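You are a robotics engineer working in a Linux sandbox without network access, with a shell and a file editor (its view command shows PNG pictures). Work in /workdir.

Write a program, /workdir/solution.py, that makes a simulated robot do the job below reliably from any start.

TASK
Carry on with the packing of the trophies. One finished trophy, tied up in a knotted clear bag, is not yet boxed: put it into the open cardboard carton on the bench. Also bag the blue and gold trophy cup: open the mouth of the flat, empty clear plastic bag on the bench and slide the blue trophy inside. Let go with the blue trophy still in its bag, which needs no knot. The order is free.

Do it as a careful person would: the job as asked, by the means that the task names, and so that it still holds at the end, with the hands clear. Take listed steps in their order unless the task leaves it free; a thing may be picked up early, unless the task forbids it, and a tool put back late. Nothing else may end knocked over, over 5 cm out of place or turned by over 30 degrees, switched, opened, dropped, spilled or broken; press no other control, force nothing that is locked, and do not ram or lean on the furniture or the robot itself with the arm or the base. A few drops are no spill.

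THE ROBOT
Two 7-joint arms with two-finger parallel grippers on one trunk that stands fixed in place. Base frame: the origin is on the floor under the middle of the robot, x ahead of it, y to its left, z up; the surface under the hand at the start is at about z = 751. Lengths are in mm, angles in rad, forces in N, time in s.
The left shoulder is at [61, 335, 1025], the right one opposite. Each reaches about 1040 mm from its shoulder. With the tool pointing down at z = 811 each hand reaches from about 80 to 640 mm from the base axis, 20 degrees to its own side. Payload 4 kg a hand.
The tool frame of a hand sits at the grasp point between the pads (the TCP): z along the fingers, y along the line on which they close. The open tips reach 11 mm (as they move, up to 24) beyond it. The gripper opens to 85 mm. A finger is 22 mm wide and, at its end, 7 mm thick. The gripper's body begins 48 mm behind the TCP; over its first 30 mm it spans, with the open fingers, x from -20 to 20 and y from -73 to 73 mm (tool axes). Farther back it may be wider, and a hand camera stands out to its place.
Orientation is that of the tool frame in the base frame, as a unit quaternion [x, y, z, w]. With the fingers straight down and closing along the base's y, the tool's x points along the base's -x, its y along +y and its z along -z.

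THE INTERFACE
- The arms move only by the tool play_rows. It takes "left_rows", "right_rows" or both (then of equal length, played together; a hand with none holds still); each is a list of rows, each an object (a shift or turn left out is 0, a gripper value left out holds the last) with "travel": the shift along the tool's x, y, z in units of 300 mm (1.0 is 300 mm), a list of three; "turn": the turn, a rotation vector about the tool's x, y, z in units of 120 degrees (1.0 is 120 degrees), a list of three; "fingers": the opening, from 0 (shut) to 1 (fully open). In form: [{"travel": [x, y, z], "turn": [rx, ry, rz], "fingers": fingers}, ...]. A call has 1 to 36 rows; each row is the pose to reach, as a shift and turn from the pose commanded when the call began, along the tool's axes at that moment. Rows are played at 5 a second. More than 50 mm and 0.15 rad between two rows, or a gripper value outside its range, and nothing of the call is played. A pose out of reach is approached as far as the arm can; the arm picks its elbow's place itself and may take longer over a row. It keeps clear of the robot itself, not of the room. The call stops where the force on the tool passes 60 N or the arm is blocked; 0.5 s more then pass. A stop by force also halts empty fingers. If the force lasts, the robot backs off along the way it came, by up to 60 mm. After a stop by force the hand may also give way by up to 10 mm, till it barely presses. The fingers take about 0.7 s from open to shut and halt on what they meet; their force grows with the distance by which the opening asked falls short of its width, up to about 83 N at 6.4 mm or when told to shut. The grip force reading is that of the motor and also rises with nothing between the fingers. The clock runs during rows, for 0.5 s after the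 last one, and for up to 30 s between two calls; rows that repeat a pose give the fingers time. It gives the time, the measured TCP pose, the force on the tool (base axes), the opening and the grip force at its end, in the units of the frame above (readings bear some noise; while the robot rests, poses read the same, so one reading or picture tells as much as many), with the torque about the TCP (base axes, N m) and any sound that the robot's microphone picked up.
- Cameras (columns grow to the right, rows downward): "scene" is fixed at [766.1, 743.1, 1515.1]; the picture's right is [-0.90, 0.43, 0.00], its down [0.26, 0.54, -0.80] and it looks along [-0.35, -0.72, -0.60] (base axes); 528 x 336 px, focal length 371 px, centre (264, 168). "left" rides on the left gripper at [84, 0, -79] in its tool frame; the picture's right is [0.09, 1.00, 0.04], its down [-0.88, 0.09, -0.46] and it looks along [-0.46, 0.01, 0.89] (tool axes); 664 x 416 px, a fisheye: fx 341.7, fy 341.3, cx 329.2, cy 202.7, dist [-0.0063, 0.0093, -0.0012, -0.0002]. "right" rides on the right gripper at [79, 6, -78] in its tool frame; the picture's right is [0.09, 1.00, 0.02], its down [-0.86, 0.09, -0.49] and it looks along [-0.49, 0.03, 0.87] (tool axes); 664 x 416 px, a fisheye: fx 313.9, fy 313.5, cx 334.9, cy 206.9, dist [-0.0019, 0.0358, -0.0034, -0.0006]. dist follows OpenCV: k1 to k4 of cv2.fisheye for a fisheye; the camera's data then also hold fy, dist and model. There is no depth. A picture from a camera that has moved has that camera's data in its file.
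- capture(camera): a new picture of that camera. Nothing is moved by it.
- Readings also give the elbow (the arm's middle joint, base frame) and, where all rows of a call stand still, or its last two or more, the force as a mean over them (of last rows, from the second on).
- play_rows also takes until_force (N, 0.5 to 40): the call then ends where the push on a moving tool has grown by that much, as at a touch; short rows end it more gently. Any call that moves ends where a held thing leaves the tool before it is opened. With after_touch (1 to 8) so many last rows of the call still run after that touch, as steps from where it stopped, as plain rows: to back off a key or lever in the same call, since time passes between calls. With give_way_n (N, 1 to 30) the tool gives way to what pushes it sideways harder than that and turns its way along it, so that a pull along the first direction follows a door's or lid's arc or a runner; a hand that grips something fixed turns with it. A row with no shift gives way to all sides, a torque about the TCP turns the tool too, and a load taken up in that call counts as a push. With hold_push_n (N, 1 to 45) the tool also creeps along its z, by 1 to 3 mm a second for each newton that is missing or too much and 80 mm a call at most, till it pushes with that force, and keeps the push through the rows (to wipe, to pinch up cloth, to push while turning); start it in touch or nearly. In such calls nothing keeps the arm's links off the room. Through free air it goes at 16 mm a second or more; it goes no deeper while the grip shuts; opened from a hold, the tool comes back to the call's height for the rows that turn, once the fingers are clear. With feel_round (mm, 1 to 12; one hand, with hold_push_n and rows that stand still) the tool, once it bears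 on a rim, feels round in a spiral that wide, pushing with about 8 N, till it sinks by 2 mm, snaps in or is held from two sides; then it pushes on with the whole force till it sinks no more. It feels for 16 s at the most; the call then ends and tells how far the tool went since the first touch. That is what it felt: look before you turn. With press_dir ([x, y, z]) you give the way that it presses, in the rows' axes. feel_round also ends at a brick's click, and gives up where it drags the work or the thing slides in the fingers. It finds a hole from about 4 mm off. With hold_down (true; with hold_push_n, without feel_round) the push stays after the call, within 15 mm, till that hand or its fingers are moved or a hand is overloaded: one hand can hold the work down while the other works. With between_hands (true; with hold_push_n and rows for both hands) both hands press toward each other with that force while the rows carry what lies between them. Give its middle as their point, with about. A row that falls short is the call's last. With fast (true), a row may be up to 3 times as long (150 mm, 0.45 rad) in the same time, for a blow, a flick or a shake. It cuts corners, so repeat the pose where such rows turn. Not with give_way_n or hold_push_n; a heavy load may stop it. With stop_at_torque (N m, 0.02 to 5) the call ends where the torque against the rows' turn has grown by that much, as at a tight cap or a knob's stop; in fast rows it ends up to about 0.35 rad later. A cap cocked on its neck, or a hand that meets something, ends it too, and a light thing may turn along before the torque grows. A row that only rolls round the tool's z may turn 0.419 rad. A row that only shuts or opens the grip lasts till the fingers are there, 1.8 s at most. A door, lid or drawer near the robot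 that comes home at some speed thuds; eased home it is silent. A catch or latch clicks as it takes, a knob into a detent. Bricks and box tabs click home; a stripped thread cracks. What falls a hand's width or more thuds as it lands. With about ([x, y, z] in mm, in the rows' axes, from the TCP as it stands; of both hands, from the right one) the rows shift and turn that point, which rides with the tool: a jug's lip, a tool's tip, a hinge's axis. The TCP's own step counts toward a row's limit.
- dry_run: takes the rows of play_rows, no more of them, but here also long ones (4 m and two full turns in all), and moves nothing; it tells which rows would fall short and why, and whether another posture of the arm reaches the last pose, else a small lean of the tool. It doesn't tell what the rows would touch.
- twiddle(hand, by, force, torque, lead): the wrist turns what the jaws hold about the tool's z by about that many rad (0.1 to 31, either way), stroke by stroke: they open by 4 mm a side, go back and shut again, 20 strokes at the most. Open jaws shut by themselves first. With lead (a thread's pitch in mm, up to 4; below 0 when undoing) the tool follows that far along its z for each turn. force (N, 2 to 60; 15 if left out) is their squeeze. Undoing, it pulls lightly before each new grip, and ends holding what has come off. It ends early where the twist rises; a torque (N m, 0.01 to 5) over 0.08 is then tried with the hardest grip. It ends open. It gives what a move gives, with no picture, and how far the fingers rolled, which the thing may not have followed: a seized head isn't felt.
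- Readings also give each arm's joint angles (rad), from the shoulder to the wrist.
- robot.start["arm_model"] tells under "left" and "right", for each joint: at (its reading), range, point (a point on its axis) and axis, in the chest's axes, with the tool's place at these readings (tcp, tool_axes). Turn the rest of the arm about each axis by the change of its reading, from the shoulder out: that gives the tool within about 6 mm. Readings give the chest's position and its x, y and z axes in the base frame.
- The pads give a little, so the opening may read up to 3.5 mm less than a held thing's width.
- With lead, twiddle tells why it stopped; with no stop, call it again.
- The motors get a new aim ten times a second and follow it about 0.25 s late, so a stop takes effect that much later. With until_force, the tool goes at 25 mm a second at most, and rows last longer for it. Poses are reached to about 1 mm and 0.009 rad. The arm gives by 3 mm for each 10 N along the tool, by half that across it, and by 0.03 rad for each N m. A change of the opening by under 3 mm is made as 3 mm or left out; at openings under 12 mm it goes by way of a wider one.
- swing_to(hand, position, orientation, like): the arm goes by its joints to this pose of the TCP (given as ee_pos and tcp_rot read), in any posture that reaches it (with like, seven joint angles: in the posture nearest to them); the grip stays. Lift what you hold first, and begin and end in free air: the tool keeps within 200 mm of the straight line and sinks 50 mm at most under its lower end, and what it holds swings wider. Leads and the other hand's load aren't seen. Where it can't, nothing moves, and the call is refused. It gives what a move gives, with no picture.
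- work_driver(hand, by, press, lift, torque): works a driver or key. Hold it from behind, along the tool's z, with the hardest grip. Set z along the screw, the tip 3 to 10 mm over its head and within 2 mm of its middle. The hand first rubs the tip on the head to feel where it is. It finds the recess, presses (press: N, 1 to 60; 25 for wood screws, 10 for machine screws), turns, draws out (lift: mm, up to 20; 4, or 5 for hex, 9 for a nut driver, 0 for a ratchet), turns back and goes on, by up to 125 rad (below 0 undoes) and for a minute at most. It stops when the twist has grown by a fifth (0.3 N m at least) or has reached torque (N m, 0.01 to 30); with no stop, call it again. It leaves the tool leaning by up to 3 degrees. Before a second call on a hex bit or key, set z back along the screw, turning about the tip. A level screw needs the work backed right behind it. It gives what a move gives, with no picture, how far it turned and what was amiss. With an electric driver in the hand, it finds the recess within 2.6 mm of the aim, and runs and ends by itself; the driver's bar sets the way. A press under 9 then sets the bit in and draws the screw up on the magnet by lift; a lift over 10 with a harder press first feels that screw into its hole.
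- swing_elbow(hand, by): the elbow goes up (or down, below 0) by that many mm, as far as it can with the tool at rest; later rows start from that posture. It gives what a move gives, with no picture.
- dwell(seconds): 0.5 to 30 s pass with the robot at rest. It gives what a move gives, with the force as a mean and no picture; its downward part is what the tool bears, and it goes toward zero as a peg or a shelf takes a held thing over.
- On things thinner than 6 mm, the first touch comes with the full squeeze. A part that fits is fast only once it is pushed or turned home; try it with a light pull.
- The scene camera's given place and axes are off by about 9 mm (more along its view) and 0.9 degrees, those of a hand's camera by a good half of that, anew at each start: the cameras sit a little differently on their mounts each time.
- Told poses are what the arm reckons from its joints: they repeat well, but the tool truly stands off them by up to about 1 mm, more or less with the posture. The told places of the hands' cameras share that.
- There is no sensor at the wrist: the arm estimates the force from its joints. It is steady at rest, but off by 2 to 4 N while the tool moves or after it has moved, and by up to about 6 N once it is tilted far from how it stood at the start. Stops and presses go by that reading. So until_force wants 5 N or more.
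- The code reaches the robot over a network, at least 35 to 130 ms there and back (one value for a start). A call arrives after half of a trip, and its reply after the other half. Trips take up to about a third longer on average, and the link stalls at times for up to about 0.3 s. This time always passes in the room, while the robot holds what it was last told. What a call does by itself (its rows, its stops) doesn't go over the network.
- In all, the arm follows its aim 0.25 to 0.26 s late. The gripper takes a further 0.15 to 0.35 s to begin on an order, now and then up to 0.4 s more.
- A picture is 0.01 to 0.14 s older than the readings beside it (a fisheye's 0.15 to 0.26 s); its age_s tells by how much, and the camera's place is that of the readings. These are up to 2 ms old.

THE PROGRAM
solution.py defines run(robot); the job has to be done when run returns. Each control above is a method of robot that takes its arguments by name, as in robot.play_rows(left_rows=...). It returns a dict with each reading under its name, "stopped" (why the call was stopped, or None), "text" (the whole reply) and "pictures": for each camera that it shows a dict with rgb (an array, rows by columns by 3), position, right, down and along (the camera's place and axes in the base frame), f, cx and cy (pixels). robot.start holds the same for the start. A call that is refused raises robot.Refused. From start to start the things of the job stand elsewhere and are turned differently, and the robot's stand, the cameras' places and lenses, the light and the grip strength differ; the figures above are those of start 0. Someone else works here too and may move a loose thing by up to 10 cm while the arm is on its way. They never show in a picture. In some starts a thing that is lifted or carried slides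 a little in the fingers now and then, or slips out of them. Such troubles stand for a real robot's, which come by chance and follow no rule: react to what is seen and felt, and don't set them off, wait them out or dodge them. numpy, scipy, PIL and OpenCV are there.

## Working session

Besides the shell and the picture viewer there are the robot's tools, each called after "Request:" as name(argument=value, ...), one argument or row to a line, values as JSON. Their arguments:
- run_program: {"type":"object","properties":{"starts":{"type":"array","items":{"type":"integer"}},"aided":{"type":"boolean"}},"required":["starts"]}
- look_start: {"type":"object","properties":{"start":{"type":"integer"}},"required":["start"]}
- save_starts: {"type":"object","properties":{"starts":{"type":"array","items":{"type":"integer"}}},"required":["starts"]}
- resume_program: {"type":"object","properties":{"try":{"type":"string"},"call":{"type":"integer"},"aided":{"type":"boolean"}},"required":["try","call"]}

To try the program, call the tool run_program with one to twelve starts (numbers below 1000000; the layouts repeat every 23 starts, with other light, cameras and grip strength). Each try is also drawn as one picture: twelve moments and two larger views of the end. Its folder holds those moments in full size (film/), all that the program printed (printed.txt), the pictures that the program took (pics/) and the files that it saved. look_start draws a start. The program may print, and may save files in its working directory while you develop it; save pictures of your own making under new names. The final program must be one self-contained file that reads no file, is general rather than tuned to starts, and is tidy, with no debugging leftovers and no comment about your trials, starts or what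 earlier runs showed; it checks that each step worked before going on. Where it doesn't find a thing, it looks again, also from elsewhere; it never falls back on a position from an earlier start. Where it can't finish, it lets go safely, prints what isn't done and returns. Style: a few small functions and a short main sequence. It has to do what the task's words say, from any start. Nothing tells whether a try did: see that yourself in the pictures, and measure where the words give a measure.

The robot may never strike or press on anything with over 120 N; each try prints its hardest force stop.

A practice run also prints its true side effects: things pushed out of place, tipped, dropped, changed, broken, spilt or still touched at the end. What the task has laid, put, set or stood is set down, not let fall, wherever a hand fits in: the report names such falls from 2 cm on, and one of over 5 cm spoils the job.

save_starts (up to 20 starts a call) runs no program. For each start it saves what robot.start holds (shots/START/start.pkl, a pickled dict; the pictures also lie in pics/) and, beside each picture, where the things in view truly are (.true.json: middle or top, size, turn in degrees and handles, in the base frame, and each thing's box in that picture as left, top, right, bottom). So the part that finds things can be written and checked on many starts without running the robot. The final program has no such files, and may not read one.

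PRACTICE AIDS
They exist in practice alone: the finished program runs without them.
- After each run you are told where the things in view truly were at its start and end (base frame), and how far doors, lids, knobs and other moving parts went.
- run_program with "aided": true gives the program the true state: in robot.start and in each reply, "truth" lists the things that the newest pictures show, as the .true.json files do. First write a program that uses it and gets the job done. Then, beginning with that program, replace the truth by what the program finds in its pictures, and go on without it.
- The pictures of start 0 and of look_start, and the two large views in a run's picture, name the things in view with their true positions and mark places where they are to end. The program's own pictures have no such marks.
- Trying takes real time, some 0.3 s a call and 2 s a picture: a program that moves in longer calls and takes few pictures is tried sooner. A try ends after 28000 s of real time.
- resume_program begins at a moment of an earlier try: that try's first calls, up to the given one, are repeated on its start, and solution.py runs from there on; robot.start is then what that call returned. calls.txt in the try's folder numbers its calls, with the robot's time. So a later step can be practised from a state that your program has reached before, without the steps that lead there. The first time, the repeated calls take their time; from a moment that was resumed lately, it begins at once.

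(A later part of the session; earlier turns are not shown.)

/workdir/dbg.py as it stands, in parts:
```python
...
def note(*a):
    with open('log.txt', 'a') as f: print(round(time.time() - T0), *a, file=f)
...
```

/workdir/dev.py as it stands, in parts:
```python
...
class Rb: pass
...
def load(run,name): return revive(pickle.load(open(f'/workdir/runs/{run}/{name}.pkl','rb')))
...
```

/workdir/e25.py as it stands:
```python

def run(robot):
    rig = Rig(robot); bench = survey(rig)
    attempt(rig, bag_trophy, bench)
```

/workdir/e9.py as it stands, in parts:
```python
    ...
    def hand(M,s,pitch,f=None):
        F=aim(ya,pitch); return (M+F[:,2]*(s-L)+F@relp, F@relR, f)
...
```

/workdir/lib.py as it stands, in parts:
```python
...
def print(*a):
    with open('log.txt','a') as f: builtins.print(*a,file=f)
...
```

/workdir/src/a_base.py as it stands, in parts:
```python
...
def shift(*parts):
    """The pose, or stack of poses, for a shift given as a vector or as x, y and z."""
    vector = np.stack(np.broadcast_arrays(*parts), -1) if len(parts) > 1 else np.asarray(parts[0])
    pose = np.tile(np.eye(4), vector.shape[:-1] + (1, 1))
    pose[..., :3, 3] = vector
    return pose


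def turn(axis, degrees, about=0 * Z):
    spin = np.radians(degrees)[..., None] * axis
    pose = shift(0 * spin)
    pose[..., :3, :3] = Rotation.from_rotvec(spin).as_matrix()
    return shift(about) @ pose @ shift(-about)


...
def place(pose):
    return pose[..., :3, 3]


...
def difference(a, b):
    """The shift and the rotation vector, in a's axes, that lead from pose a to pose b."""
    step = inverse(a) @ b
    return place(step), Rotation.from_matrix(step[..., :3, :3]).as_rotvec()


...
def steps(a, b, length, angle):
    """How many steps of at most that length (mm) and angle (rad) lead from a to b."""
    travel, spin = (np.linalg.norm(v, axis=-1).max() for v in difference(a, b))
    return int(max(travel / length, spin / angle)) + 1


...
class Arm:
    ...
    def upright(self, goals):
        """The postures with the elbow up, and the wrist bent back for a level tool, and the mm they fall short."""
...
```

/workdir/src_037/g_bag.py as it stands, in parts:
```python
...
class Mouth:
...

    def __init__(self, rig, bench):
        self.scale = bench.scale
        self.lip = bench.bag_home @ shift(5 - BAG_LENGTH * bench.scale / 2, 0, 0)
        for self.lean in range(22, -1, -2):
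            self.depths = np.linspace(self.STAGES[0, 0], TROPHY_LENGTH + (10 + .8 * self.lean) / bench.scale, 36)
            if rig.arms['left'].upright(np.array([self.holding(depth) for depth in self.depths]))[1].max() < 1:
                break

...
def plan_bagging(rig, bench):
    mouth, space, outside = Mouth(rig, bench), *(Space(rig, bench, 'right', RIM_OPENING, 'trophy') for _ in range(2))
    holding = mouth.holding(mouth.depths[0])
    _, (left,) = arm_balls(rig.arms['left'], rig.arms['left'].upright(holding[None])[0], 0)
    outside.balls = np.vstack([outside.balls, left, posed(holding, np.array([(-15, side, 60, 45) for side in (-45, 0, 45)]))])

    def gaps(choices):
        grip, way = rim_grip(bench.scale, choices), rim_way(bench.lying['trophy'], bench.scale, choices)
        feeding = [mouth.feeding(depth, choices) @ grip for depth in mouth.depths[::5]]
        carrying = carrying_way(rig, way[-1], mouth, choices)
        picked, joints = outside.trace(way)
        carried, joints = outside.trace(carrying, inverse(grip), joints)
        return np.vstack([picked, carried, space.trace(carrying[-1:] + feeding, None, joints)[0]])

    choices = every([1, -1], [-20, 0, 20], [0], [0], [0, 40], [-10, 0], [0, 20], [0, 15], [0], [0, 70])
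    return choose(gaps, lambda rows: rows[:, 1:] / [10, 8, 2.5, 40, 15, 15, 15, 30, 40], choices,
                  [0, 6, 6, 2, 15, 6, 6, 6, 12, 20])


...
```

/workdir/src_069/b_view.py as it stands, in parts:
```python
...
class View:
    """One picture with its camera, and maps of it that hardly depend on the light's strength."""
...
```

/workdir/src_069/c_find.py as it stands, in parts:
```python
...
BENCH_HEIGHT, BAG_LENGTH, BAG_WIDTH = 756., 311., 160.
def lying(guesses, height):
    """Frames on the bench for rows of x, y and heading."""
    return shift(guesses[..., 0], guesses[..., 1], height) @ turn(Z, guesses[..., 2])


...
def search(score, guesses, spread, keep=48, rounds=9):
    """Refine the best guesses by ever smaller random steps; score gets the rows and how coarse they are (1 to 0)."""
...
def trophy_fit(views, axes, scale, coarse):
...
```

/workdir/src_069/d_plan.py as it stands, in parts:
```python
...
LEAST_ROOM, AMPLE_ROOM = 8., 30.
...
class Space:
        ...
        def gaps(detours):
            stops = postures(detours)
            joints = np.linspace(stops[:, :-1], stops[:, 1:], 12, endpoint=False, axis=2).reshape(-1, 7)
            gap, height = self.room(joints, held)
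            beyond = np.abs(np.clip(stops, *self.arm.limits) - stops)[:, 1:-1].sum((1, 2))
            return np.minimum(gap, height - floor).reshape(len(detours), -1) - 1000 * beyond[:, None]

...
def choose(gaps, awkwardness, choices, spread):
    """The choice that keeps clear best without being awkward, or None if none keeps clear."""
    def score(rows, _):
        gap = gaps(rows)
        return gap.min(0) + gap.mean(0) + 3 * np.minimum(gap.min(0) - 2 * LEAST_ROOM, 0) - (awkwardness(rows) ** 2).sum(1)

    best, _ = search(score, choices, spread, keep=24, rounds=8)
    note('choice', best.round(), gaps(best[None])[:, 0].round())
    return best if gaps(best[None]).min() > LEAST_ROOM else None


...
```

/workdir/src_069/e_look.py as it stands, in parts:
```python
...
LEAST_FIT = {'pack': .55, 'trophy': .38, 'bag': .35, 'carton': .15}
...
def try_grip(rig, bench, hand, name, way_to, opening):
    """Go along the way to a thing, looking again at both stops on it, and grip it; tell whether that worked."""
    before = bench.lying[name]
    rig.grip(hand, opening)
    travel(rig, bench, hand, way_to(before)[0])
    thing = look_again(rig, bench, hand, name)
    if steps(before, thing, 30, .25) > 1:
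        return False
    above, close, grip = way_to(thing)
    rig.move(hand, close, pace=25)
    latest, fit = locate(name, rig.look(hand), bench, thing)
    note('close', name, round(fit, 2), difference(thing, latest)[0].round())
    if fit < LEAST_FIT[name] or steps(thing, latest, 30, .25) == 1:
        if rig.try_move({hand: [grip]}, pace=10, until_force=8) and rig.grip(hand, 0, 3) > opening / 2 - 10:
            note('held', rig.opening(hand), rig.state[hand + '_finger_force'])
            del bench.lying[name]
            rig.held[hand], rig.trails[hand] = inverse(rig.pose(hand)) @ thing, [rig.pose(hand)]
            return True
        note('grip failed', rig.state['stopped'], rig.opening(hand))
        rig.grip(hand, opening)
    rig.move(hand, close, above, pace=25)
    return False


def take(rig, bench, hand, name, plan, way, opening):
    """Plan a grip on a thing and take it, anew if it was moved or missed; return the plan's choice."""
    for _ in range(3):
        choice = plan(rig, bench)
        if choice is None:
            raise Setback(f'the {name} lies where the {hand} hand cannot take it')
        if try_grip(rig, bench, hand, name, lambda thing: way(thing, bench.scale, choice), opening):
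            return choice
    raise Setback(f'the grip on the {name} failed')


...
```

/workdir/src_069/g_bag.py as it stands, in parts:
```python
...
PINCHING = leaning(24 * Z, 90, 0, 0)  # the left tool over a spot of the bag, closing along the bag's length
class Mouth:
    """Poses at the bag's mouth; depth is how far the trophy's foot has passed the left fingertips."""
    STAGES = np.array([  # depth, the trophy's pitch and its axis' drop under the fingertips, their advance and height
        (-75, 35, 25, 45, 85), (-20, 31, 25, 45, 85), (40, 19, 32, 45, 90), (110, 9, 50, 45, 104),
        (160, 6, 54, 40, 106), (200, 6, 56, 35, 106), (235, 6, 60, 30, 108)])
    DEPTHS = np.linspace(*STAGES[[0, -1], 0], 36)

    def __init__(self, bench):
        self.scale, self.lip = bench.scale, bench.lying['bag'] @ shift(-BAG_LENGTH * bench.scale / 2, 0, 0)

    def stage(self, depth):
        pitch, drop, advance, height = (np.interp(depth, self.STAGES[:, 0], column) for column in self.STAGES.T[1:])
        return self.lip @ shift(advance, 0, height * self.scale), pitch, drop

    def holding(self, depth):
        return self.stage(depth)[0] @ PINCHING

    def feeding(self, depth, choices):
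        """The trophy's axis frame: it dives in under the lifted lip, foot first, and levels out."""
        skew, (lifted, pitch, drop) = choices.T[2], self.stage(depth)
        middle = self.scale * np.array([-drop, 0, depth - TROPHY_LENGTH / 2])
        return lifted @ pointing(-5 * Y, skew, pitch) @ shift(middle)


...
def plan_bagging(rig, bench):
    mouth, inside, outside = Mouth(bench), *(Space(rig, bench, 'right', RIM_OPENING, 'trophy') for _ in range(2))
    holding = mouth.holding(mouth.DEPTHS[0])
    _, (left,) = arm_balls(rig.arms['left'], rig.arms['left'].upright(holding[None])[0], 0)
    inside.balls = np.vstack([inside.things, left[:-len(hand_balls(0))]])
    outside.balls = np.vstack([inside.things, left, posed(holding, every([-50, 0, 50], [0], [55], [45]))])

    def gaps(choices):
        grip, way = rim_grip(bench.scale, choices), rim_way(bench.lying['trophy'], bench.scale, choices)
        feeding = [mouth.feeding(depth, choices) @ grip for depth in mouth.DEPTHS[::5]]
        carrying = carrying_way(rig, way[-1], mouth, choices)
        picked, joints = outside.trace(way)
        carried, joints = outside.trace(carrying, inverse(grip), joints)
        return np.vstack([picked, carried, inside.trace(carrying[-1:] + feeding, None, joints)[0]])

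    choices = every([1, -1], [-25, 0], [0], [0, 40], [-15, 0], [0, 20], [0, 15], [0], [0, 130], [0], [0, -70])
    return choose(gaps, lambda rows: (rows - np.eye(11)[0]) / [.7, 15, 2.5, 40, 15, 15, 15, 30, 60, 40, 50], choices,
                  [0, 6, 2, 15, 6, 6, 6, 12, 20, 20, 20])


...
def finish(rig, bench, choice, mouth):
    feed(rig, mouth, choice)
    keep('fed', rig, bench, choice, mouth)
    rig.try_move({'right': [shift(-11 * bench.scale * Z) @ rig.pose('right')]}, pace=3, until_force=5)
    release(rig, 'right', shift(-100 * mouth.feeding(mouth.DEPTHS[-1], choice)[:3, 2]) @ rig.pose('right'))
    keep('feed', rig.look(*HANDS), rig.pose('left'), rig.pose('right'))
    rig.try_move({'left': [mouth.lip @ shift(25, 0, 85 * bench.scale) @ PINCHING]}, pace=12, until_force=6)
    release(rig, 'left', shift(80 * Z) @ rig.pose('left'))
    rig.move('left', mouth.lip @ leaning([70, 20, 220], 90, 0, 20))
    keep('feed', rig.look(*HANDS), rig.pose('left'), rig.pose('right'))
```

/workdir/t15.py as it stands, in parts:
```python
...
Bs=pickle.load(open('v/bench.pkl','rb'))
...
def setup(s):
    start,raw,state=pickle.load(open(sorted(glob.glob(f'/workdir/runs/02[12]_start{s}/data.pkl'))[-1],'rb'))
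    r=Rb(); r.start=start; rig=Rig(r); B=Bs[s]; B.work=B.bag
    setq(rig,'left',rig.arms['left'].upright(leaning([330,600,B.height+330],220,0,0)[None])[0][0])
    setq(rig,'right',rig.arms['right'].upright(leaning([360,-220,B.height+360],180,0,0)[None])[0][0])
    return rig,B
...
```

```bash
cd /workdir && cat t15.py | head -30; grep choice runs/068_start30/log.txt | sed 's/\. / /g; s/  */ /g'; python -c "
from PIL import Image
import glob
fs=sorted(glob.glob('runs/068_start30/film/*'));print(fs)
a=[Image.open(f) for f in (fs[0],fs[-1])];print(a[0].size)
im=Image.new('RGB',(a[0].width*2,a[0].height))
for i,x in enumerate(a): im.paste(x,(i*x.width,0))
im.save('v/s.png')"
```

```text
from dev import *
Bs=pickle.load(open('v/bench.pkl','rb'))
def setq(rig,h,q,o=0):
    T=rig.arms[h].forward(q[None])[0][0]; rig.state=dict(rig.state); rig.state.update({h+'_joint angles':q,h+'_ee_pos':place(T),h+'_tcp_rot':Rotation.from_matrix(T[:3,:3]).as_quat(),h+'_opening':o})
def setup(s):
    start,raw,state=pickle.load(open(sorted(glob.glob(f'/workdir/runs/02[12]_start{s}/data.pkl'))[-1],'rb'))
    r=Rb(); r.start=start; rig=Rig(r); B=Bs[s]; B.work=B.bag
    setq(rig,'left',rig.arms['left'].upright(leaning([330,600,B.height+330],220,0,0)[None])[0][0])
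    setq(rig,'right',rig.arms['right'].upright(leaning([360,-220,B.height+360],180,0,0)[None])[0][0])
    return rig,B
if __name__=='__main__':
  for s in ALL:
    rig,B=setup(s); t0=time.time()
    for rel in (0,1):
        if rel: B.pack=axis_frame(B.bag@shift(-285*B.scale,20,0)@turn(Z,-90),B.scale)
        c,g=plan_boxing(rig,B); grip,way=boxing_way(rig,B,c[None]); 
        print(s,rel,c.round(),round(g,1),Space(rig,B,'right',70).trace(way,inverse(grip))[:,0].round(),round(time.time()-t0,1),flush=True)
        if g>10: break
139 choice [ 1 -24 -11 74 -3 9 -4 -22 138 28 35.] [24 30 30 30 30 30 16 12 30 23 20 22 30 23 30 30 30 30 14 8 18 20 22 26 28 25 13 15 15 7 7 8 15 23 25 29 30 30 30 30 30 30 30 30 30 30.]
150 choice [0 0 0.] [30 30 30 30 30 30 30 30 30 30 30 30.]
151 choice [0 0 0.] [30 30 30 30 30 30 30 30 30 30 30 30.]
351 choice [ 1 25 4 -4 4 23 -4 -8 118 12 -21.] [-29 -29 -32 -32 -31 26 30 14 3 15 30 30 30 30 17 7 9 5 6 7 9 20 28 19 6 1 2 2 -24 -31 -28 -19 -14 -9 0 10 25 30 30.
['runs/068_start30/film/00_0s.png', 'runs/068_start30/film/01_14s.png', 'runs/068_start30/film/02_25s.png', 'runs/068_start30/film/03_47s.png', 'runs/068_start30/film/04_57s.png', 'runs/068_start30/film/05_80s.png', 'runs/068_start30/film/06_100s.png', 'runs/068_start30/film/07_113s.png', 'runs/068_start30/film/08_129s.png', 'runs/068_start30/film/09_146s.png', 'runs/068_start30/film/10_166s.png', 'runs/068_start30/film/11_184s.png']
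(640, 400)
```

View /workdir/v/s.png

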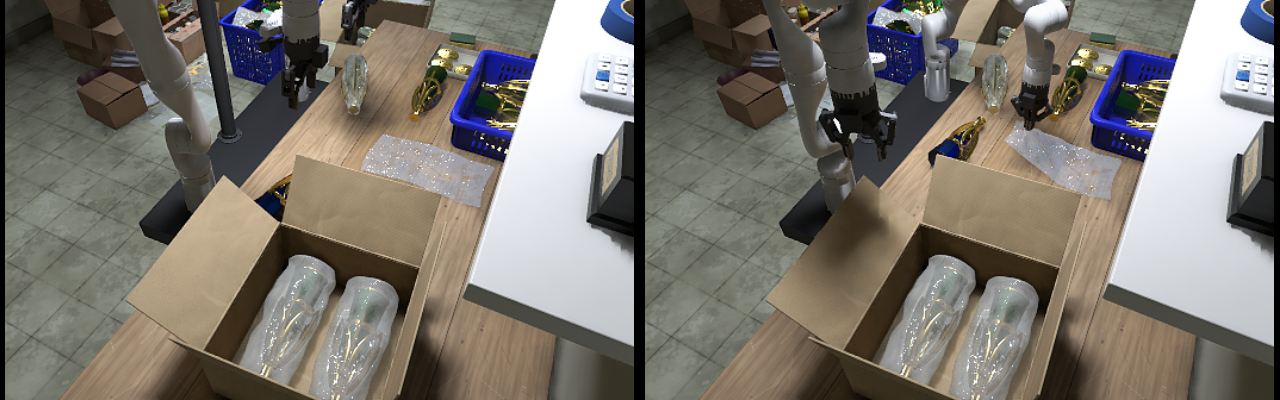

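```bash
cd /workdir && for n in trophy pack; do grep -h "close $n" runs/0[3-6]*/log.txt | cut -d' ' -f4- | sed 's/\. / /g; s/  */ /g; s/\.\]/]/; s/\[ /[/' | sort | uniq | tr '\n' ';' | cut -c1-1500; echo; done; ls runs/068_start27/pics | tr '\n' ' ' | sed 's/[0-9]*_[a-z]*.json//g'
```

```text
0.29 [-1 -5 -9];0.3 [-1 8 -7];0.31 [2 -2 15];0.33 [-1 4 -5];0.35 [-1 4 -5];0.35 [3 -10 24];0.38 [-1 10 -11];0.38 [-1 12 -11];0.38 [-1 9 -11];0.39 [-1 3 -5];0.39 [6 -9 54];0.4 [-1 0 -5];0.41 [5 -9 51];0.42 [-1 -9 -12];0.42 [-1 13 -13];0.43 [-1 10 -9];0.43 [6 -9 53];0.44 [-1 7 -10];0.44 [-1 8 -10];0.47 [-1 10 -11];0.49 [-1 12 -11];


 000_left.png  000_right.png  000_scene.png  004_left.png  005_right.png  009_left.png  010_right.png  014_left.png  015_right.png  018_left.png  019_right.png  022_scene.png  046_left.png  055_left.png  071_right.png  074_right.png  080_right.png  083_right.png  088_right.png  091_right.png 
```

```bash
cd /workdir && cat > t40.py <<'E'
from dev import *
def view_of(f,rig,like):
    d=json.load(open(f[:-4]+'.json')); d['rgb']=np.array(Image.open(f).convert('RGB')); r=Rb(); r.mounts=rig.mounts
    v=View(d,'scene',r); v.camera=like.camera; v.usable=like.usable; return v
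if __name__=='__main__':
  for d in sorted(glob.glob('runs/06[68]_*')):
    if not os.path.exists(d+'/near_trophy1.pkl'): continue
    vs,B,near,fr=load(d[5:],'near_trophy1'); rig=load(d[5:],'state1')[0]
    fs=sorted(glob.glob(d+'/pics/*right.png')); i=[k for k,f in enumerate(fs) if np.allclose(json.load(open(f[:-4]+'.json'))['position'],place(vs[0].told),atol=.2)][0]
    v=view_of(fs[i+1],rig,vs[0]); out=[]
    for c in (.15,.5):
        f0=trophy_fit([v],fr[None],B.scale,c)[0]
        m=[trophy_fit([v],np.array([fr@shift(0,r*np.sin(a),r*np.cos(a)) for a in np.arange(4)*np.pi/2]),B.scale,c) for r in (40,)]
        out+=[round(f0,2),*m]
    print(d[5:],*out)
E
python t40.py
```

```text
066_start24 0.08 [ 0.2  -0.03  0.11 -0.07] 0.31 [ 0.32 -0.03  0.15 -0.14]
066_start27 0.22 [ 0.19 -0.07  0.14 -0.03] 0.24 [ 0.34 -0.07  0.17 -0.07]
066_start29 0.26 [ 0.18 -0.05  0.09 -0.03] 0.43 [ 0.34 -0.06  0.18 -0.02]
066_start32 0.28 [ 0.21 -0.07  0.04 -0.05] 0.31 [ 0.3  -0.11  0.13 -0.1 ]
066_start33 0.08 [ 0.12 -0.06  0.04 -0.05] 0.33 [ 0.23 -0.06  0.19 -0.09]
068_start24 0.08 [ 0.18 -0.03  0.12 -0.07] 0.26 [ 0.33 -0.09  0.14 -0.1 ]
068_start27 0.27 [ 0.2  -0.04  0.02 -0.06] 0.25 [ 0.25 -0.08  0.14 -0.  ]
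068_start29 0.24 [ 0.14 -0.06  0.17 -0.05] 0.44 [ 0.3  -0.04  0.19 -0.04]
068_start30 0.3 [ 0.2  -0.04  0.2  -0.04] 0.36 [ 0.29 -0.07  0.29 -0.08]
068_start33 0.08 [ 0.16 -0.01  0.12 -0.07] 0.43 [ 0.32 -0.06  0.17 -0.07]
068_start34 0.14 [ 0.22 -0.08  0.1  -0.04] 0.4 [ 0.31 -0.05  0.19 -0.03]
068_start36 0.31 [ 0.13 -0.14  0.12  0.05] 0.38 [ 0.25 -0.17  0.17  0.06]
068_start37 0.28 [0.21 0.01 0.11 0.01] 0.39 [0.36 0.03 0.17 0.02]
068_start38 0.2 [ 0.2  -0.05  0.2  -0.08] 0.3 [ 0.32 -0.02  0.18 -0.12]
068_start39 0.08 [ 0.22 -0.1   0.1  -0.04] 0.27 [ 0.35 -0.11  0.18 -0.1 ]
```

```bash
cd /workdir && python - <<'E'
import re
def sub(f,a,b):
    s=open(f).read(); assert s.count(a)==1,(f,a,s.count(a)); open(f,'w').write(s.replace(a,b))
sub('src/e_look.py',"""    note('close', name, round(fit, 2), difference(thing, latest)[0].round())
    if fit < LEAST_FIT[name] or steps(thing, latest, 30, .25) == 1:
""","""    aside = np.linalg.norm(difference(grip, way_to(latest)[2])[0][:2])
    note('close', name, round(fit, 2), round(aside))
    if fit < .8 * LEAST_FIT[name] or aside < 25:
""")
sub('src/d_plan.py',"""    best, _ = search(score, choices, spread, keep=24, rounds=8)
    note('choice', best.round(), gaps(best[None])[:, 0].round())
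    return best if gaps(best[None]).min() > LEAST_ROOM else None
""","""    for _ in range(3):
        best, _ = search(score, choices, spread, keep=24, rounds=8)
        choices, room = np.tile(best, (24, 1)), gaps(best[None]).min()
        if not -AMPLE_ROOM < room < 2 * LEAST_ROOM:
            break
    note('choice', best.round(), gaps(best[None])[:, 0].round())
    return best if room > LEAST_ROOM else None
""")
sub('src/g_bag.py',"(160, 6, 54, 40, 106), (200, 6, 56, 35, 106), (235, 6, 60, 30, 108)","(160, 6, 54, 52, 106), (200, 6, 57, 58, 107), (235, 6, 64, 62, 112)")
sub('src/g_bag.py',"shift(25, 0, 85 * bench.scale)","shift(50, 0, 85 * bench.scale)")
E
cat > t18.sh <<'E'
(for g in "23 24 25 26 27 28 29 30 31 32 33" "34 35 36 37 38 39 40 41 42 43 44 45"; do OMP_NUM_THREADS=1 python t18.py $g > /tmp/t18_${g:0:2}.txt 2>&1 & done; wait; cat /tmp/t18_{23,34}.txt | sed 's/  */ /g')
E
bash t18.sh | awk '{print}' | grep -v -E "\] 30 0 4. hands" ; grep -E "^(27|30|42) " /tmp/t18_{23,34}.txt | sed 's/  */ /g'
```

```text
30 1.13 [468 11] -2 0 [ 1 -31 -10 61 3 13 1 -38 140 -78 50] 17 6 49 17:carton/29 hands (16, 235, 0, 2) 23
32 0.99 [494 64] -2 0 [ -1 -21 0 29 -3 2 1 -22 -16 -50 -54] 19 4 43 19:carton/23 hands (5, 235, 0, 6) 21
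37 1.13 [487 90] 1 0 [ 1 -12 -7 22 -5 18 -10 -33 -54 -77 20] 29 30 45 hands (5, 235, 0, 2) 23
41 0.99 [507 -37] -6 0 [ -1 -6 0 78 -17 12 -6 -20 173 28 -49] 28 4 47 hands (0, 235, 0, 6) 21
42 1.13 [476 86] 0 0 [ 1 -35 -7 18 0 5 3 -28 -19 -64 -1] 17 4 44 17:carton/27 hands (19, 235, 0, 2) 23
/tmp/t18_23.txt:27 1.1 [665 165] -4 91 [ 1 17 7 12 1 5 -1 10 -6 -6 -94] 30 0 42 hands (11, 235, 0, 2) 24
/tmp/t18_23.txt:30 1.13 [468 11] -2 0 [ 1 -31 -10 61 3 13 1 -38 140 -78 50] 17 6 49 17:carton/29 hands (16, 235, 0, 2) 23
/tmp/t18_34.txt:42 1.13 [476 86] 0 0 [ 1 -35 -7 18 0 5 3 -28 -19 -64 -1] 17 4 44 17:carton/27 hands (19, 235, 0, 2) 23
```

```bash
cd /workdir && cat > t41.py <<'E'
from t15 import *
rig,B=setup(27); B.lying=dict(bag=B.bag); m=Mouth(B); L=rig.arms['left']
a=np.arange(20,70,6); T=m.lip@shift(a,0,112*B.scale)@PINCHING
q,sh=L.upright(T); print(a,sh.round(),q[:,3],np.linalg.norm((place(T)-L.shoulder)[:,:2],axis=1).round(),B.height,sep='\n')
print(sorted((int(place(Mouth(SimpleNamespace(scale=b.scale,lying=dict(bag=b.bag))).lip)[0]),s) for s,b in Bs.items())[-4:])
E
python t41.py
```

```text
[20 26 32 38 44 50 56 62 68]
[  0.   0.   0.   0.   0.   0.  41.  92. 145.]
[0.64 0.59 0.53 0.47 0.4  0.31 0.3  0.3  0.3 ]
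[645. 651. 657. 663. 669. 675. 681. 687. 692.]
833.6540197737709
[(542, 31), (543, 24), (549, 33), (664, 27)]
```

```bash
cd /workdir && cat > sub.py <<'E'
def sub(f,a,b,n=1):
    s=open(f).read(); assert s.count(a)==n,(f,a,s.count(a)); open(f,'w').write(s.replace(a,b))
E
python - <<'E'
from sub import sub
g='src/g_bag.py'
sub(g,"""    def __init__(self, bench):
        self.scale, self.lip = bench.scale, bench.lying['bag'] @ shift(-BAG_LENGTH * bench.scale / 2, 0, 0)
""","""    def __init__(self, rig, bench):
        self.scale, self.shoulder = bench.scale, rig.arms['left'].shoulder
        self.lip = bench.lying['bag'] @ shift(-BAG_LENGTH * bench.scale / 2, 0, 0)
""")
sub(g,"""        return self.stage(depth)[0] @ PINCHING
""","""        \"\"\"The left tool's pose; it leans out where the lip is too far off for an upright hand.\"\"\"
        lifted = self.stage(depth)[0]
        beyond = max(np.linalg.norm((place(lifted) - self.shoulder)[:2]) - 660, 0)
        return lifted @ turn(Y, -beyond / 5) @ PINCHING
""")
s=open(g).read(); open(g,'w').write(s.replace('Mouth(bench)','Mouth(rig, bench)'))
sub('t18.py','Mouth(B)','Mouth(rig,B)')
E
python t18.py 27; python mk.py e25.py
```

```text
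27 1.1 [665 165] -4 0 [  1  22   5  -7   3  -6   1  -3  30   8 -84] 30 0 44  hands (13, 235, 0, 2) 21
```

Request:
run_program(
  starts=[23,25,26,27,28,30,31,40,41,42,43,44],
  aided=true,
)

```text
start 23: the program ran to its end; ended at 181 s after 94 calls; force stops 0; side effects: bag was pushed out of place; stock cup is still touched; picture: runs/070_start23/film.png
truly, at the start (base frame, mm): knotted trophy pack middle [364.0, 293.0, 775.0], turned -1.0 degrees; packing carton middle [704.0, -302.0, 822.0], turned -83.0 degrees; trophy cup middle [398.0, -217.0, 783.0], turned 86.0 degrees; clear plastic bag middle [660.0, 24.0, 753.0]; packing carton near flap middle [512.0, -327.0, 944.0], turned to 140.3 degrees (shut 0.0, open 140.0); packing carton left flap middle [680.0, -119.0, 953.0], turned to 125.1 degrees (shut 0.0, open 125.0); trophy cup middle [585.0, 314.0, 783.0], turned -104.0 degrees; trophy lid middle [626.0, -193.0, 794.0], turned -68.0 degrees; bagged trophy middle [640.0, -308.0, 788.0]; trophy cup middle [641.0, -311.0, 790.0], turned -68.0 degrees; packing carton right flap middle [724.0, -462.0, 963.0], turned to 104.0 degrees (shut 0.0, open 110.0)
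truly, at the end (base frame, mm): knotted trophy pack middle [364.0, 293.0, 775.0], turned -1.0 degrees; packing carton middle [704.0, -302.0, 822.0], turned -83.0 degrees; trophy cup middle [627.0, 23.0, 798.0], turned -39.0 degrees; clear plastic bag middle [698.0, -6.0, 795.0]; packing carton left flap middle [680.0, -119.0, 953.0], turned to 125.1 degrees (shut 0.0, open 125.0); trophy cup middle [585.0, 314.0, 783.0], turned -104.0 degrees; trophy cup middle [833.0, 188.0, 792.0], turned 157.0 degrees; bagged trophy middle [640.0, -308.0, 788.0]; trophy cup middle [641.0, -311.0, 790.0], turned -68.0 degrees; packing carton near flap middle [512.0, -327.0, 944.0], turned to 140.3 degrees (shut 0.0, open 140.0); bagged trophy middle [767.0, -292.0, 788.0]; weighing tray middle [922.0, -42.0, 771.0], turned -4.0 degrees; trophy cup middle [768.0, -294.0, 790.0], turned -78.0 degrees; shallow crate middle [845.0, 305.0, 803.0], turned -4.0 degrees; trophy cup middle [847.0, 304.0, 791.0], turned -14.0 degrees
truly, parts that move: packing carton near flap turns from 0 (shut) to 140 (open) degrees: 140.3 at the start, 140.3 to 140.3 on the way, 140.3 at the end; packing carton left flap turns from 0 (shut) to 125 (open) degrees: 125.1 at the start, 125.1 to 125.1 on the way, 125.1 at the end; packing carton right flap turns from 0 (shut) to 110 (open) degrees: 104 at the start, 104 to 104 on the way, 104 at the end; packing carton rear flap turns from 0 (shut) to 110 (open) degrees: 96 at the start, 96 to 96 on the way, 96 at the end
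Setback: the trophy did not slide into the bag

start 25: the program ran to its end; ended at 186 s after 106 calls; force stops 0; side effects: none; picture: runs/070_start25/film.png
truly, at the start (base frame, mm): knotted trophy pack middle [374.0, 357.0, 882.0], turned 19.0 degrees; packing carton middle [749.0, -303.0, 936.0], turned -8.0 degrees; trophy cup middle [407.0, -204.0, 892.0], turned 72.0 degrees; clear plastic bag middle [714.0, 97.0, 858.0]; packing carton left flap middle [543.0, -273.0, 1082.0], turned to 125.1 degrees (shut 0.0, open 125.0); packing carton rear flap middle [773.0, -140.0, 1101.0], turned to 96.0 degrees (shut 0.0, open 110.0)
truly, at the end (base frame, mm): knotted trophy pack middle [374.0, 357.0, 882.0], turned 19.0 degrees; packing carton middle [749.0, -303.0, 936.0], turned -8.0 degrees; trophy cup middle [725.0, 96.0, 892.0], turned 1.0 degrees; clear plastic bag middle [712.0, 81.0, 893.0]; packing carton rear flap middle [773.0, -140.0, 1101.0], turned to 96.0 degrees (shut 0.0, open 110.0); trophy cup middle [597.0, 412.0, 892.0], turned -79.0 degrees; trophy cup middle [888.0, 297.0, 901.0], turned -160.0 degrees; packing carton left flap middle [543.0, -273.0, 1082.0], turned to 125.1 degrees (shut 0.0, open 125.0)
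truly, parts that move: packing carton left flap turns from 0 (shut) to 125 (open) degrees: 125.1 at the start, 125.1 to 125.1 on the way, 125.1 at the end; packing carton rear flap turns from 0 (shut) to 110 (open) degrees: 96 at the start, 96 to 96 on the way, 96 at the end; packing carton near flap turns from 0 (shut) to 140 (open) degrees: 140.1 at the start, 140.1 to 140.1 on the way, 140.1 at the end

start 26: the program ran to its end; ended at 189 s after 106 calls; force stops 0; side effects: none; picture: runs/070_start26/film.png
truly, at the start (base frame, mm): knotted trophy pack middle [405.0, 348.0, 875.0], turned -3.0 degrees; packing carton middle [713.0, -434.0, 928.0], turned 91.0 degrees; trophy cup middle [382.0, -222.0, 884.0], turned 67.0 degrees; clear plastic bag middle [712.0, 46.0, 851.0]; packing carton rear flap middle [550.0, -437.0, 1091.0], turned to 96.0 degrees (shut 0.0, open 110.0); packing carton right flap middle [710.0, -254.0, 1085.0], turned to 104.0 degrees (shut 0.0, open 110.0)
truly, at the end (base frame, mm): knotted trophy pack middle [405.0, 348.0, 875.0], turned -3.0 degrees; packing carton middle [713.0, -434.0, 928.0], turned 91.0 degrees; trophy cup middle [722.0, 44.0, 884.0], turned -9.0 degrees; clear plastic bag middle [704.0, 26.0, 883.0]; trophy cup middle [627.0, 369.0, 884.0], turned -85.0 degrees; packing carton right flap middle [710.0, -254.0, 1085.0], turned to 104.0 degrees (shut 0.0, open 110.0); trophy cup middle [903.0, 230.0, 893.0], turned 157.0 degrees
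truly, parts that move: packing carton rear flap turns from 0 (shut) to 110 (open) degrees: 96 at the start, 96 to 96 on the way, 96 at the end; packing carton right flap turns from 0 (shut) to 110 (open) degrees: 104 at the start, 104 to 104 on the way, 104 at the end; packing carton left flap turns from 0 (shut) to 125 (open) degrees: 125.1 at the start, 125.1 to 125.1 on the way, 125.1 at the end

start 27: the program ran to its end; ended at 183 s after 104 calls; force stops 0; side effects: bag was pushed out of place; picture: runs/070_start27/film.png
truly, at the start (base frame, mm): knotted trophy pack middle [561.0, 432.0, 859.0], turned -3.0 degrees; packing carton middle [931.0, -489.0, 911.0], turned -113.0 degrees; trophy cup middle [509.0, -110.0, 869.0], turned 66.0 degrees; clear plastic bag middle [839.0, 147.0, 836.0]
truly, at the end (base frame, mm): knotted trophy pack middle [561.0, 432.0, 859.0], turned -3.0 degrees; packing carton middle [931.0, -489.0, 911.0], turned -113.0 degrees; trophy cup middle [855.0, 159.0, 869.0], turned 9.0 degrees; clear plastic bag middle [848.0, 163.0, 885.0]; trophy cup middle [760.0, 465.0, 869.0], turned -105.0 degrees; trophy cup middle [1030.0, 324.0, 878.0], turned 156.0 degrees
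truly, parts that move: packing carton near flap turns from 0 (shut) to 140 (open) degrees: 140.2 at the start, 140.2 to 140.2 on the way, 140.2 at the end; packing carton right flap turns from 0 (shut) to 110 (open) degrees: 104 at the start, 104 to 104 on the way, 104 at the end; packing carton left flap turns from 0 (shut) to 125 (open) degrees: 125.1 at the start, 125.1 to 125.1 on the way, 125.1 at the end; packing carton rear flap turns from 0 (shut) to 110 (open) degrees: 96 at the start, 96 to 96 on the way, 96 at the end
Setback: the left hand did not get there (out of reach)

start 28: the program ran to its end; ended at 194 s after 108 calls; force stops 0; side effects: none; picture: runs/070_start28/film.png
truly, at the start (base frame, mm): knotted trophy pack middle [397.0, 268.0, 851.0], turned 13.0 degrees; packing carton middle [691.0, -401.0, 903.0], turned -5.0 degrees; trophy cup middle [355.0, -271.0, 860.0], turned 64.0 degrees; clear plastic bag middle [693.0, -21.0, 827.0]; packing carton left flap middle [488.0, -384.0, 1046.0], turned to 125.1 degrees (shut 0.0, open 125.0); packing carton rear flap middle [705.0, -240.0, 1065.0], turned to 96.0 degrees (shut 0.0, open 110.0); bagged trophy middle [695.0, -330.0, 865.0]; trophy cup middle [697.0, -331.0, 867.0], turned -4.0 degrees
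truly, at the end (base frame, mm): knotted trophy pack middle [397.0, 268.0, 851.0], turned 13.0 degrees; packing carton middle [691.0, -401.0, 903.0], turned -5.0 degrees; trophy cup middle [702.0, -25.0, 861.0], turned -19.0 degrees; clear plastic bag middle [695.0, -33.0, 857.0]; packing carton rear flap middle [705.0, -240.0, 1065.0], turned to 96.0 degrees (shut 0.0, open 110.0); trophy cup middle [624.0, 300.0, 860.0], turned -87.0 degrees; trophy cup middle [890.0, 151.0, 869.0], turned 154.0 degrees
truly, parts that move: packing carton left flap turns from 0 (shut) to 125 (open) degrees: 125.1 at the start, 125.1 to 125.1 on the way, 125.1 at the end; packing carton rear flap turns from 0 (shut) to 110 (open) degrees: 96 at the start, 96 to 96 on the way, 96 at the end; packing carton near flap turns from 0 (shut) to 140 (open) degrees: 140.1 at the start, 140.1 to 140.1 on the way, 140.1 at the end

start 30: the program ran to its end; ended at 210 s after 108 calls; force stops 0; side effects: none; picture: runs/070_start30/film.png
truly, at the start (base frame, mm): knotted trophy pack middle [313.0, 289.0, 880.0], turned 22.0 degrees; packing carton middle [579.0, -646.0, 934.0], turned -88.0 degrees; trophy cup middle [321.0, -282.0, 890.0], turned 87.0 degrees; clear plastic bag middle [650.0, 2.0, 856.0]; packing carton left flap middle [572.0, -436.0, 1082.0], turned to 125.1 degrees (shut 0.0, open 125.0); packing carton near flap middle [359.0, -653.0, 1072.0], turned to 140.3 degrees (shut 0.0, open 140.0); trophy lid middle [502.0, -514.0, 902.0], turned -75.0 degrees
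truly, at the end (base frame, mm): knotted trophy pack middle [313.0, 289.0, 880.0], turned 22.0 degrees; packing carton middle [579.0, -646.0, 934.0], turned -88.0 degrees; trophy cup middle [644.0, -18.0, 890.0], turned -14.0 degrees; clear plastic bag middle [640.0, -14.0, 886.0]; trophy cup middle [554.0, 328.0, 890.0], turned -83.0 degrees; trophy cup middle [840.0, 195.0, 899.0], turned 158.0 degrees
truly, parts that move: packing carton left flap turns from 0 (shut) to 125 (open) degrees: 125.1 at the start, 125.1 to 125.1 on the way, 125.1 at the end; packing carton near flap turns from 0 (shut) to 140 (open) degrees: 140.3 at the start, 140.3 to 140.3 on the way, 140.3 at the end; packing carton rear flap turns from 0 (shut) to 110 (open) degrees: 96 at the start, 96 to 96 on the way, 96 at the end; packing carton right flap turns from 0 (shut) to 110 (open) degrees: 104 at the start, 104 to 104 on the way, 104 at the end

start 31: the program ran to its end; ended at 188 s after 107 calls; force stops 0; side effects: none; picture: runs/070_start31/film.png
truly, at the start (base frame, mm): knotted trophy pack middle [377.0, 340.0, 874.0], turned 19.0 degrees; packing carton middle [744.0, -274.0, 927.0], turned -174.0 degrees; trophy cup middle [420.0, -230.0, 884.0], turned 92.0 degrees; clear plastic bag middle [724.0, 78.0, 850.0]; packing carton right flap middle [563.0, -293.0, 1087.0], turned to 104.0 degrees (shut 0.0, open 110.0); packing carton near flap middle [721.0, -57.0, 1065.0], turned to 140.0 degrees (shut 0.0, open 140.0)
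truly, at the end (base frame, mm): knotted trophy pack middle [377.0, 340.0, 874.0], turned 19.0 degrees; packing carton middle [744.0, -274.0, 927.0], turned -174.0 degrees; trophy cup middle [728.0, 74.0, 884.0], turned 14.0 degrees; clear plastic bag middle [711.0, 56.0, 880.0]; packing carton near flap middle [721.0, -57.0, 1065.0], turned to 140.0 degrees (shut 0.0, open 140.0); trophy cup middle [603.0, 393.0, 884.0], turned -78.0 degrees; packing carton right flap middle [563.0, -293.0, 1087.0], turned to 104.0 degrees (shut 0.0, open 110.0); trophy cup middle [897.0, 284.0, 893.0], turned 163.0 degrees
truly, parts that move: packing carton right flap turns from 0 (shut) to 110 (open) degrees: 104 at the start, 104 to 104 on the way, 104 at the end; packing carton near flap turns from 0 (shut) to 140 (open) degrees: 140 at the start, 140 to 140 on the way, 140 at the end; packing carton rear flap turns from 0 (shut) to 110 (open) degrees: 96 at the start, 96 to 96 on the way, 96 at the end

start 40: the program ran to its end; ended at 198 s after 110 calls; force stops 0; side effects: none; picture: runs/070_start40/film.png
truly, at the start (base frame, mm): knotted trophy pack middle [375.0, 248.0, 772.0], turned 3.0 degrees; packing carton middle [712.0, -567.0, 819.0], turned -31.0 degrees; trophy cup middle [350.0, -264.0, 780.0], turned 86.0 degrees; clear plastic bag middle [647.0, -24.0, 751.0]; packing carton left flap middle [554.0, -473.0, 949.0], turned to 125.1 degrees (shut 0.0, open 125.0); trophy cup middle [571.0, 265.0, 780.0], turned -84.0 degrees
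truly, at the end (base frame, mm): knotted trophy pack middle [375.0, 248.0, 772.0], turned 3.0 degrees; packing carton middle [712.0, -567.0, 819.0], turned -31.0 degrees; trophy cup middle [657.0, -29.0, 781.0], turned -11.0 degrees; clear plastic bag middle [644.0, -32.0, 777.0]; trophy cup middle [571.0, 265.0, 780.0], turned -84.0 degrees; trophy cup middle [818.0, 141.0, 789.0], turned 157.0 degrees; shallow crate middle [829.0, 257.0, 800.0], turned -4.0 degrees; weighing tray middle [905.0, -78.0, 768.0], turned -4.0 degrees; trophy cup middle [832.0, 256.0, 788.0], turned -13.0 degrees; trophy lid middle [936.0, 133.0, 793.0], turned 157.0 degrees
truly, parts that move: packing carton left flap turns from 0 (shut) to 125 (open) degrees: 125.1 at the start, 125.1 to 125.1 on the way, 125.1 at the end; packing carton near flap turns from 0 (shut) to 140 (open) degrees: 140.2 at the start, 140.2 to 140.2 on the way, 140.2 at the end; packing carton rear flap turns from 0 (shut) to 110 (open) degrees: 96 at the start, 96 to 96 on the way, 96 at the end

start 41: the program ran to its end; ended at 167 s after 88 calls; force stops 0; side effects: bag was pushed out of place; stock cup is still touched; bag is still touched; picture: runs/070_start41/film.png
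truly, at the start (base frame, mm): knotted trophy pack middle [396.0, 216.0, 764.0], turned -1.0 degrees; packing carton middle [626.0, -322.0, 811.0], turned -8.0 degrees; trophy cup middle [399.0, -290.0, 773.0], turned 104.0 degrees; clear plastic bag middle [664.0, -54.0, 743.0]; packing carton left flap middle [444.0, -296.0, 941.0], turned to 125.0 degrees (shut 0.0, open 125.0); packing carton rear flap middle [647.0, -178.0, 957.0], turned to 96.0 degrees (shut 0.0, open 110.0)
truly, at the end (base frame, mm): knotted trophy pack middle [396.0, 216.0, 764.0], turned -1.0 degrees; packing carton middle [626.0, -322.0, 811.0], turned -8.0 degrees; trophy cup middle [613.0, -54.0, 796.0], turned 1.0 degrees; clear plastic bag middle [676.0, -78.0, 796.0]; packing carton rear flap middle [647.0, -178.0, 957.0], turned to 96.0 degrees (shut 0.0, open 110.0); packing carton left flap middle [444.0, -296.0, 941.0], turned to 125.0 degrees (shut 0.0, open 125.0); trophy cup middle [594.0, 235.0, 773.0], turned -86.0 degrees; trophy cup middle [837.0, 106.0, 781.0], turned 156.0 degrees; packing carton right flap middle [784.0, -346.0, 951.0], turned to 104.0 degrees (shut 0.0, open 110.0); weighing tray middle [923.0, -123.0, 760.0], turned -5.0 degrees; shallow crate middle [851.0, 222.0, 793.0], turned -5.0 degrees; trophy cup middle [853.0, 221.0, 780.0], turned -15.0 degrees; trophy base middle [868.0, -295.0, 763.0], turned -123.0 degrees; trophy lid middle [954.0, 96.0, 785.0], turned 156.0 degrees
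truly, parts that move: packing carton left flap turns from 0 (shut) to 125 (open) degrees: 125 at the start, 125 to 125 on the way, 125 at the end; packing carton rear flap turns from 0 (shut) to 110 (open) degrees: 96 at the start, 96 to 96 on the way, 96 at the end; packing carton near flap turns from 0 (shut) to 140 (open) degrees: 140.1 at the start, 140.1 to 140.1 on the way, 140.1 at the end; packing carton right flap turns from 0 (shut) to 110 (open) degrees: 104 at the start, 104 to 104 on the way, 104 at the end
Setback: the trophy did not slide into the bag

start 42: the program ran to its end; ended at 190 s after 81 calls; force stops 0; side effects: stock cup is still touched; picture: runs/070_start42/film.png
truly, at the start (base frame, mm): knotted trophy pack middle [324.0, 377.0, 876.0], turned 16.0 degrees; packing carton middle [703.0, -475.0, 930.0], turned 115.0 degrees; trophy cup middle [377.0, -211.0, 886.0], turned 89.0 degrees; clear plastic bag middle [657.0, 82.0, 852.0]; packing carton right flap middle [626.0, -309.0, 1089.0], turned to 104.0 degrees (shut 0.0, open 110.0); packing carton rear flap middle [552.0, -545.0, 1096.0], turned to 96.0 degrees (shut 0.0, open 110.0)
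truly, at the end (base frame, mm): knotted trophy pack middle [324.0, 377.0, 876.0], turned 16.0 degrees; packing carton middle [703.0, -475.0, 930.0], turned 115.0 degrees; trophy cup middle [472.0, 90.0, 929.0], turned -5.0 degrees; clear plastic bag middle [677.0, 85.0, 867.0]; trophy cup middle [549.0, 405.0, 886.0], turned -100.0 degrees; trophy cup middle [840.0, 279.0, 895.0], turned -162.0 degrees; packing carton right flap middle [626.0, -309.0, 1089.0], turned to 104.0 degrees (shut 0.0, open 110.0)
truly, parts that move: packing carton right flap turns from 0 (shut) to 110 (open) degrees: 104 at the start, 104 to 104 on the way, 104 at the end; packing carton rear flap turns from 0 (shut) to 110 (open) degrees: 96 at the start, 96 to 96 on the way, 96 at the end; packing carton left flap turns from 0 (shut) to 125 (open) degrees: 125.1 at the start, 125.1 to 125.1 on the way, 125.1 at the end
Setback: the trophy did not slide into the bag

start 43: the program ran to its end; ended at 213 s after 119 calls; force stops 0; side effects: none; picture: runs/070_start43/film.png
truly, at the start (base frame, mm): knotted trophy pack middle [310.0, 323.0, 778.0], turned 19.0 degrees; packing carton middle [787.0, -498.0, 826.0], turned -180.0 degrees; trophy cup middle [380.0, -179.0, 787.0], turned 96.0 degrees; clear plastic bag middle [633.0, 113.0, 757.0]; packing carton right flap middle [624.0, -498.0, 968.0], turned to 104.0 degrees (shut 0.0, open 110.0); packing carton near flap middle [786.0, -302.0, 949.0], turned to 140.2 degrees (shut 0.0, open 140.0)
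truly, at the end (base frame, mm): knotted trophy pack middle [310.0, 323.0, 778.0], turned 19.0 degrees; packing carton middle [787.0, -498.0, 826.0], turned -180.0 degrees; trophy cup middle [646.0, 107.0, 787.0], turned -3.0 degrees; clear plastic bag middle [631.0, 96.0, 784.0]; trophy cup middle [506.0, 386.0, 787.0], turned -74.0 degrees; trophy cup middle [774.0, 307.0, 795.0], turned 167.0 degrees; shallow crate middle [765.0, 424.0, 807.0], turned 6.0 degrees; trophy cup middle [768.0, 424.0, 795.0], turned -3.0 degrees; weighing tray middle [905.0, 95.0, 773.0], turned 6.0 degrees; trophy lid middle [893.0, 320.0, 799.0], turned 167.0 degrees
truly, parts that move: packing carton right flap turns from 0 (shut) to 110 (open) degrees: 104 at the start, 104 to 104 on the way, 104 at the end; packing carton near flap turns from 0 (shut) to 140 (open) degrees: 140.2 at the start, 140.2 to 140.2 on the way, 140.2 at the end; packing carton rear flap turns from 0 (shut) to 110 (open) degrees: 96 at the start, 96 to 96 on the way, 96 at the end

start 44: the program ran to its end; ended at 190 s after 107 calls; force stops 0; side effects: none; picture: runs/070_start44/film.png
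truly, at the start (base frame, mm): knotted trophy pack middle [366.0, 342.0, 892.0], turned 24.0 degrees; packing carton middle [797.0, -477.0, 946.0], turned 110.0 degrees; trophy cup middle [436.0, -228.0, 902.0], turned 111.0 degrees; clear plastic bag middle [708.0, 76.0, 868.0]; packing carton right flap middle [735.0, -304.0, 1107.0], turned to 104.0 degrees (shut 0.0, open 110.0)
truly, at the end (base frame, mm): knotted trophy pack middle [366.0, 342.0, 892.0], turned 24.0 degrees; packing carton middle [797.0, -477.0, 946.0], turned 110.0 degrees; trophy cup middle [716.0, 70.0, 902.0], turned -14.0 degrees; clear plastic bag middle [699.0, 61.0, 901.0]; trophy cup middle [590.0, 396.0, 902.0], turned -98.0 degrees; trophy cup middle [885.0, 279.0, 911.0], turned -160.0 degrees; packing carton right flap middle [735.0, -304.0, 1107.0], turned to 104.0 degrees (shut 0.0, open 110.0)
truly, parts that move: packing carton right flap turns from 0 (shut) to 110 (open) degrees: 104 at the start, 104 to 104 on the way, 104 at the end; packing carton rear flap turns from 0 (shut) to 110 (open) degrees: 96 at the start, 96 to 96 on the way, 96 at the end; packing carton left flap turns from 0 (shut) to 125 (open) degrees: 125.1 at the start, 125.1 to 125.1 on the way, 125.1 at the end
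```

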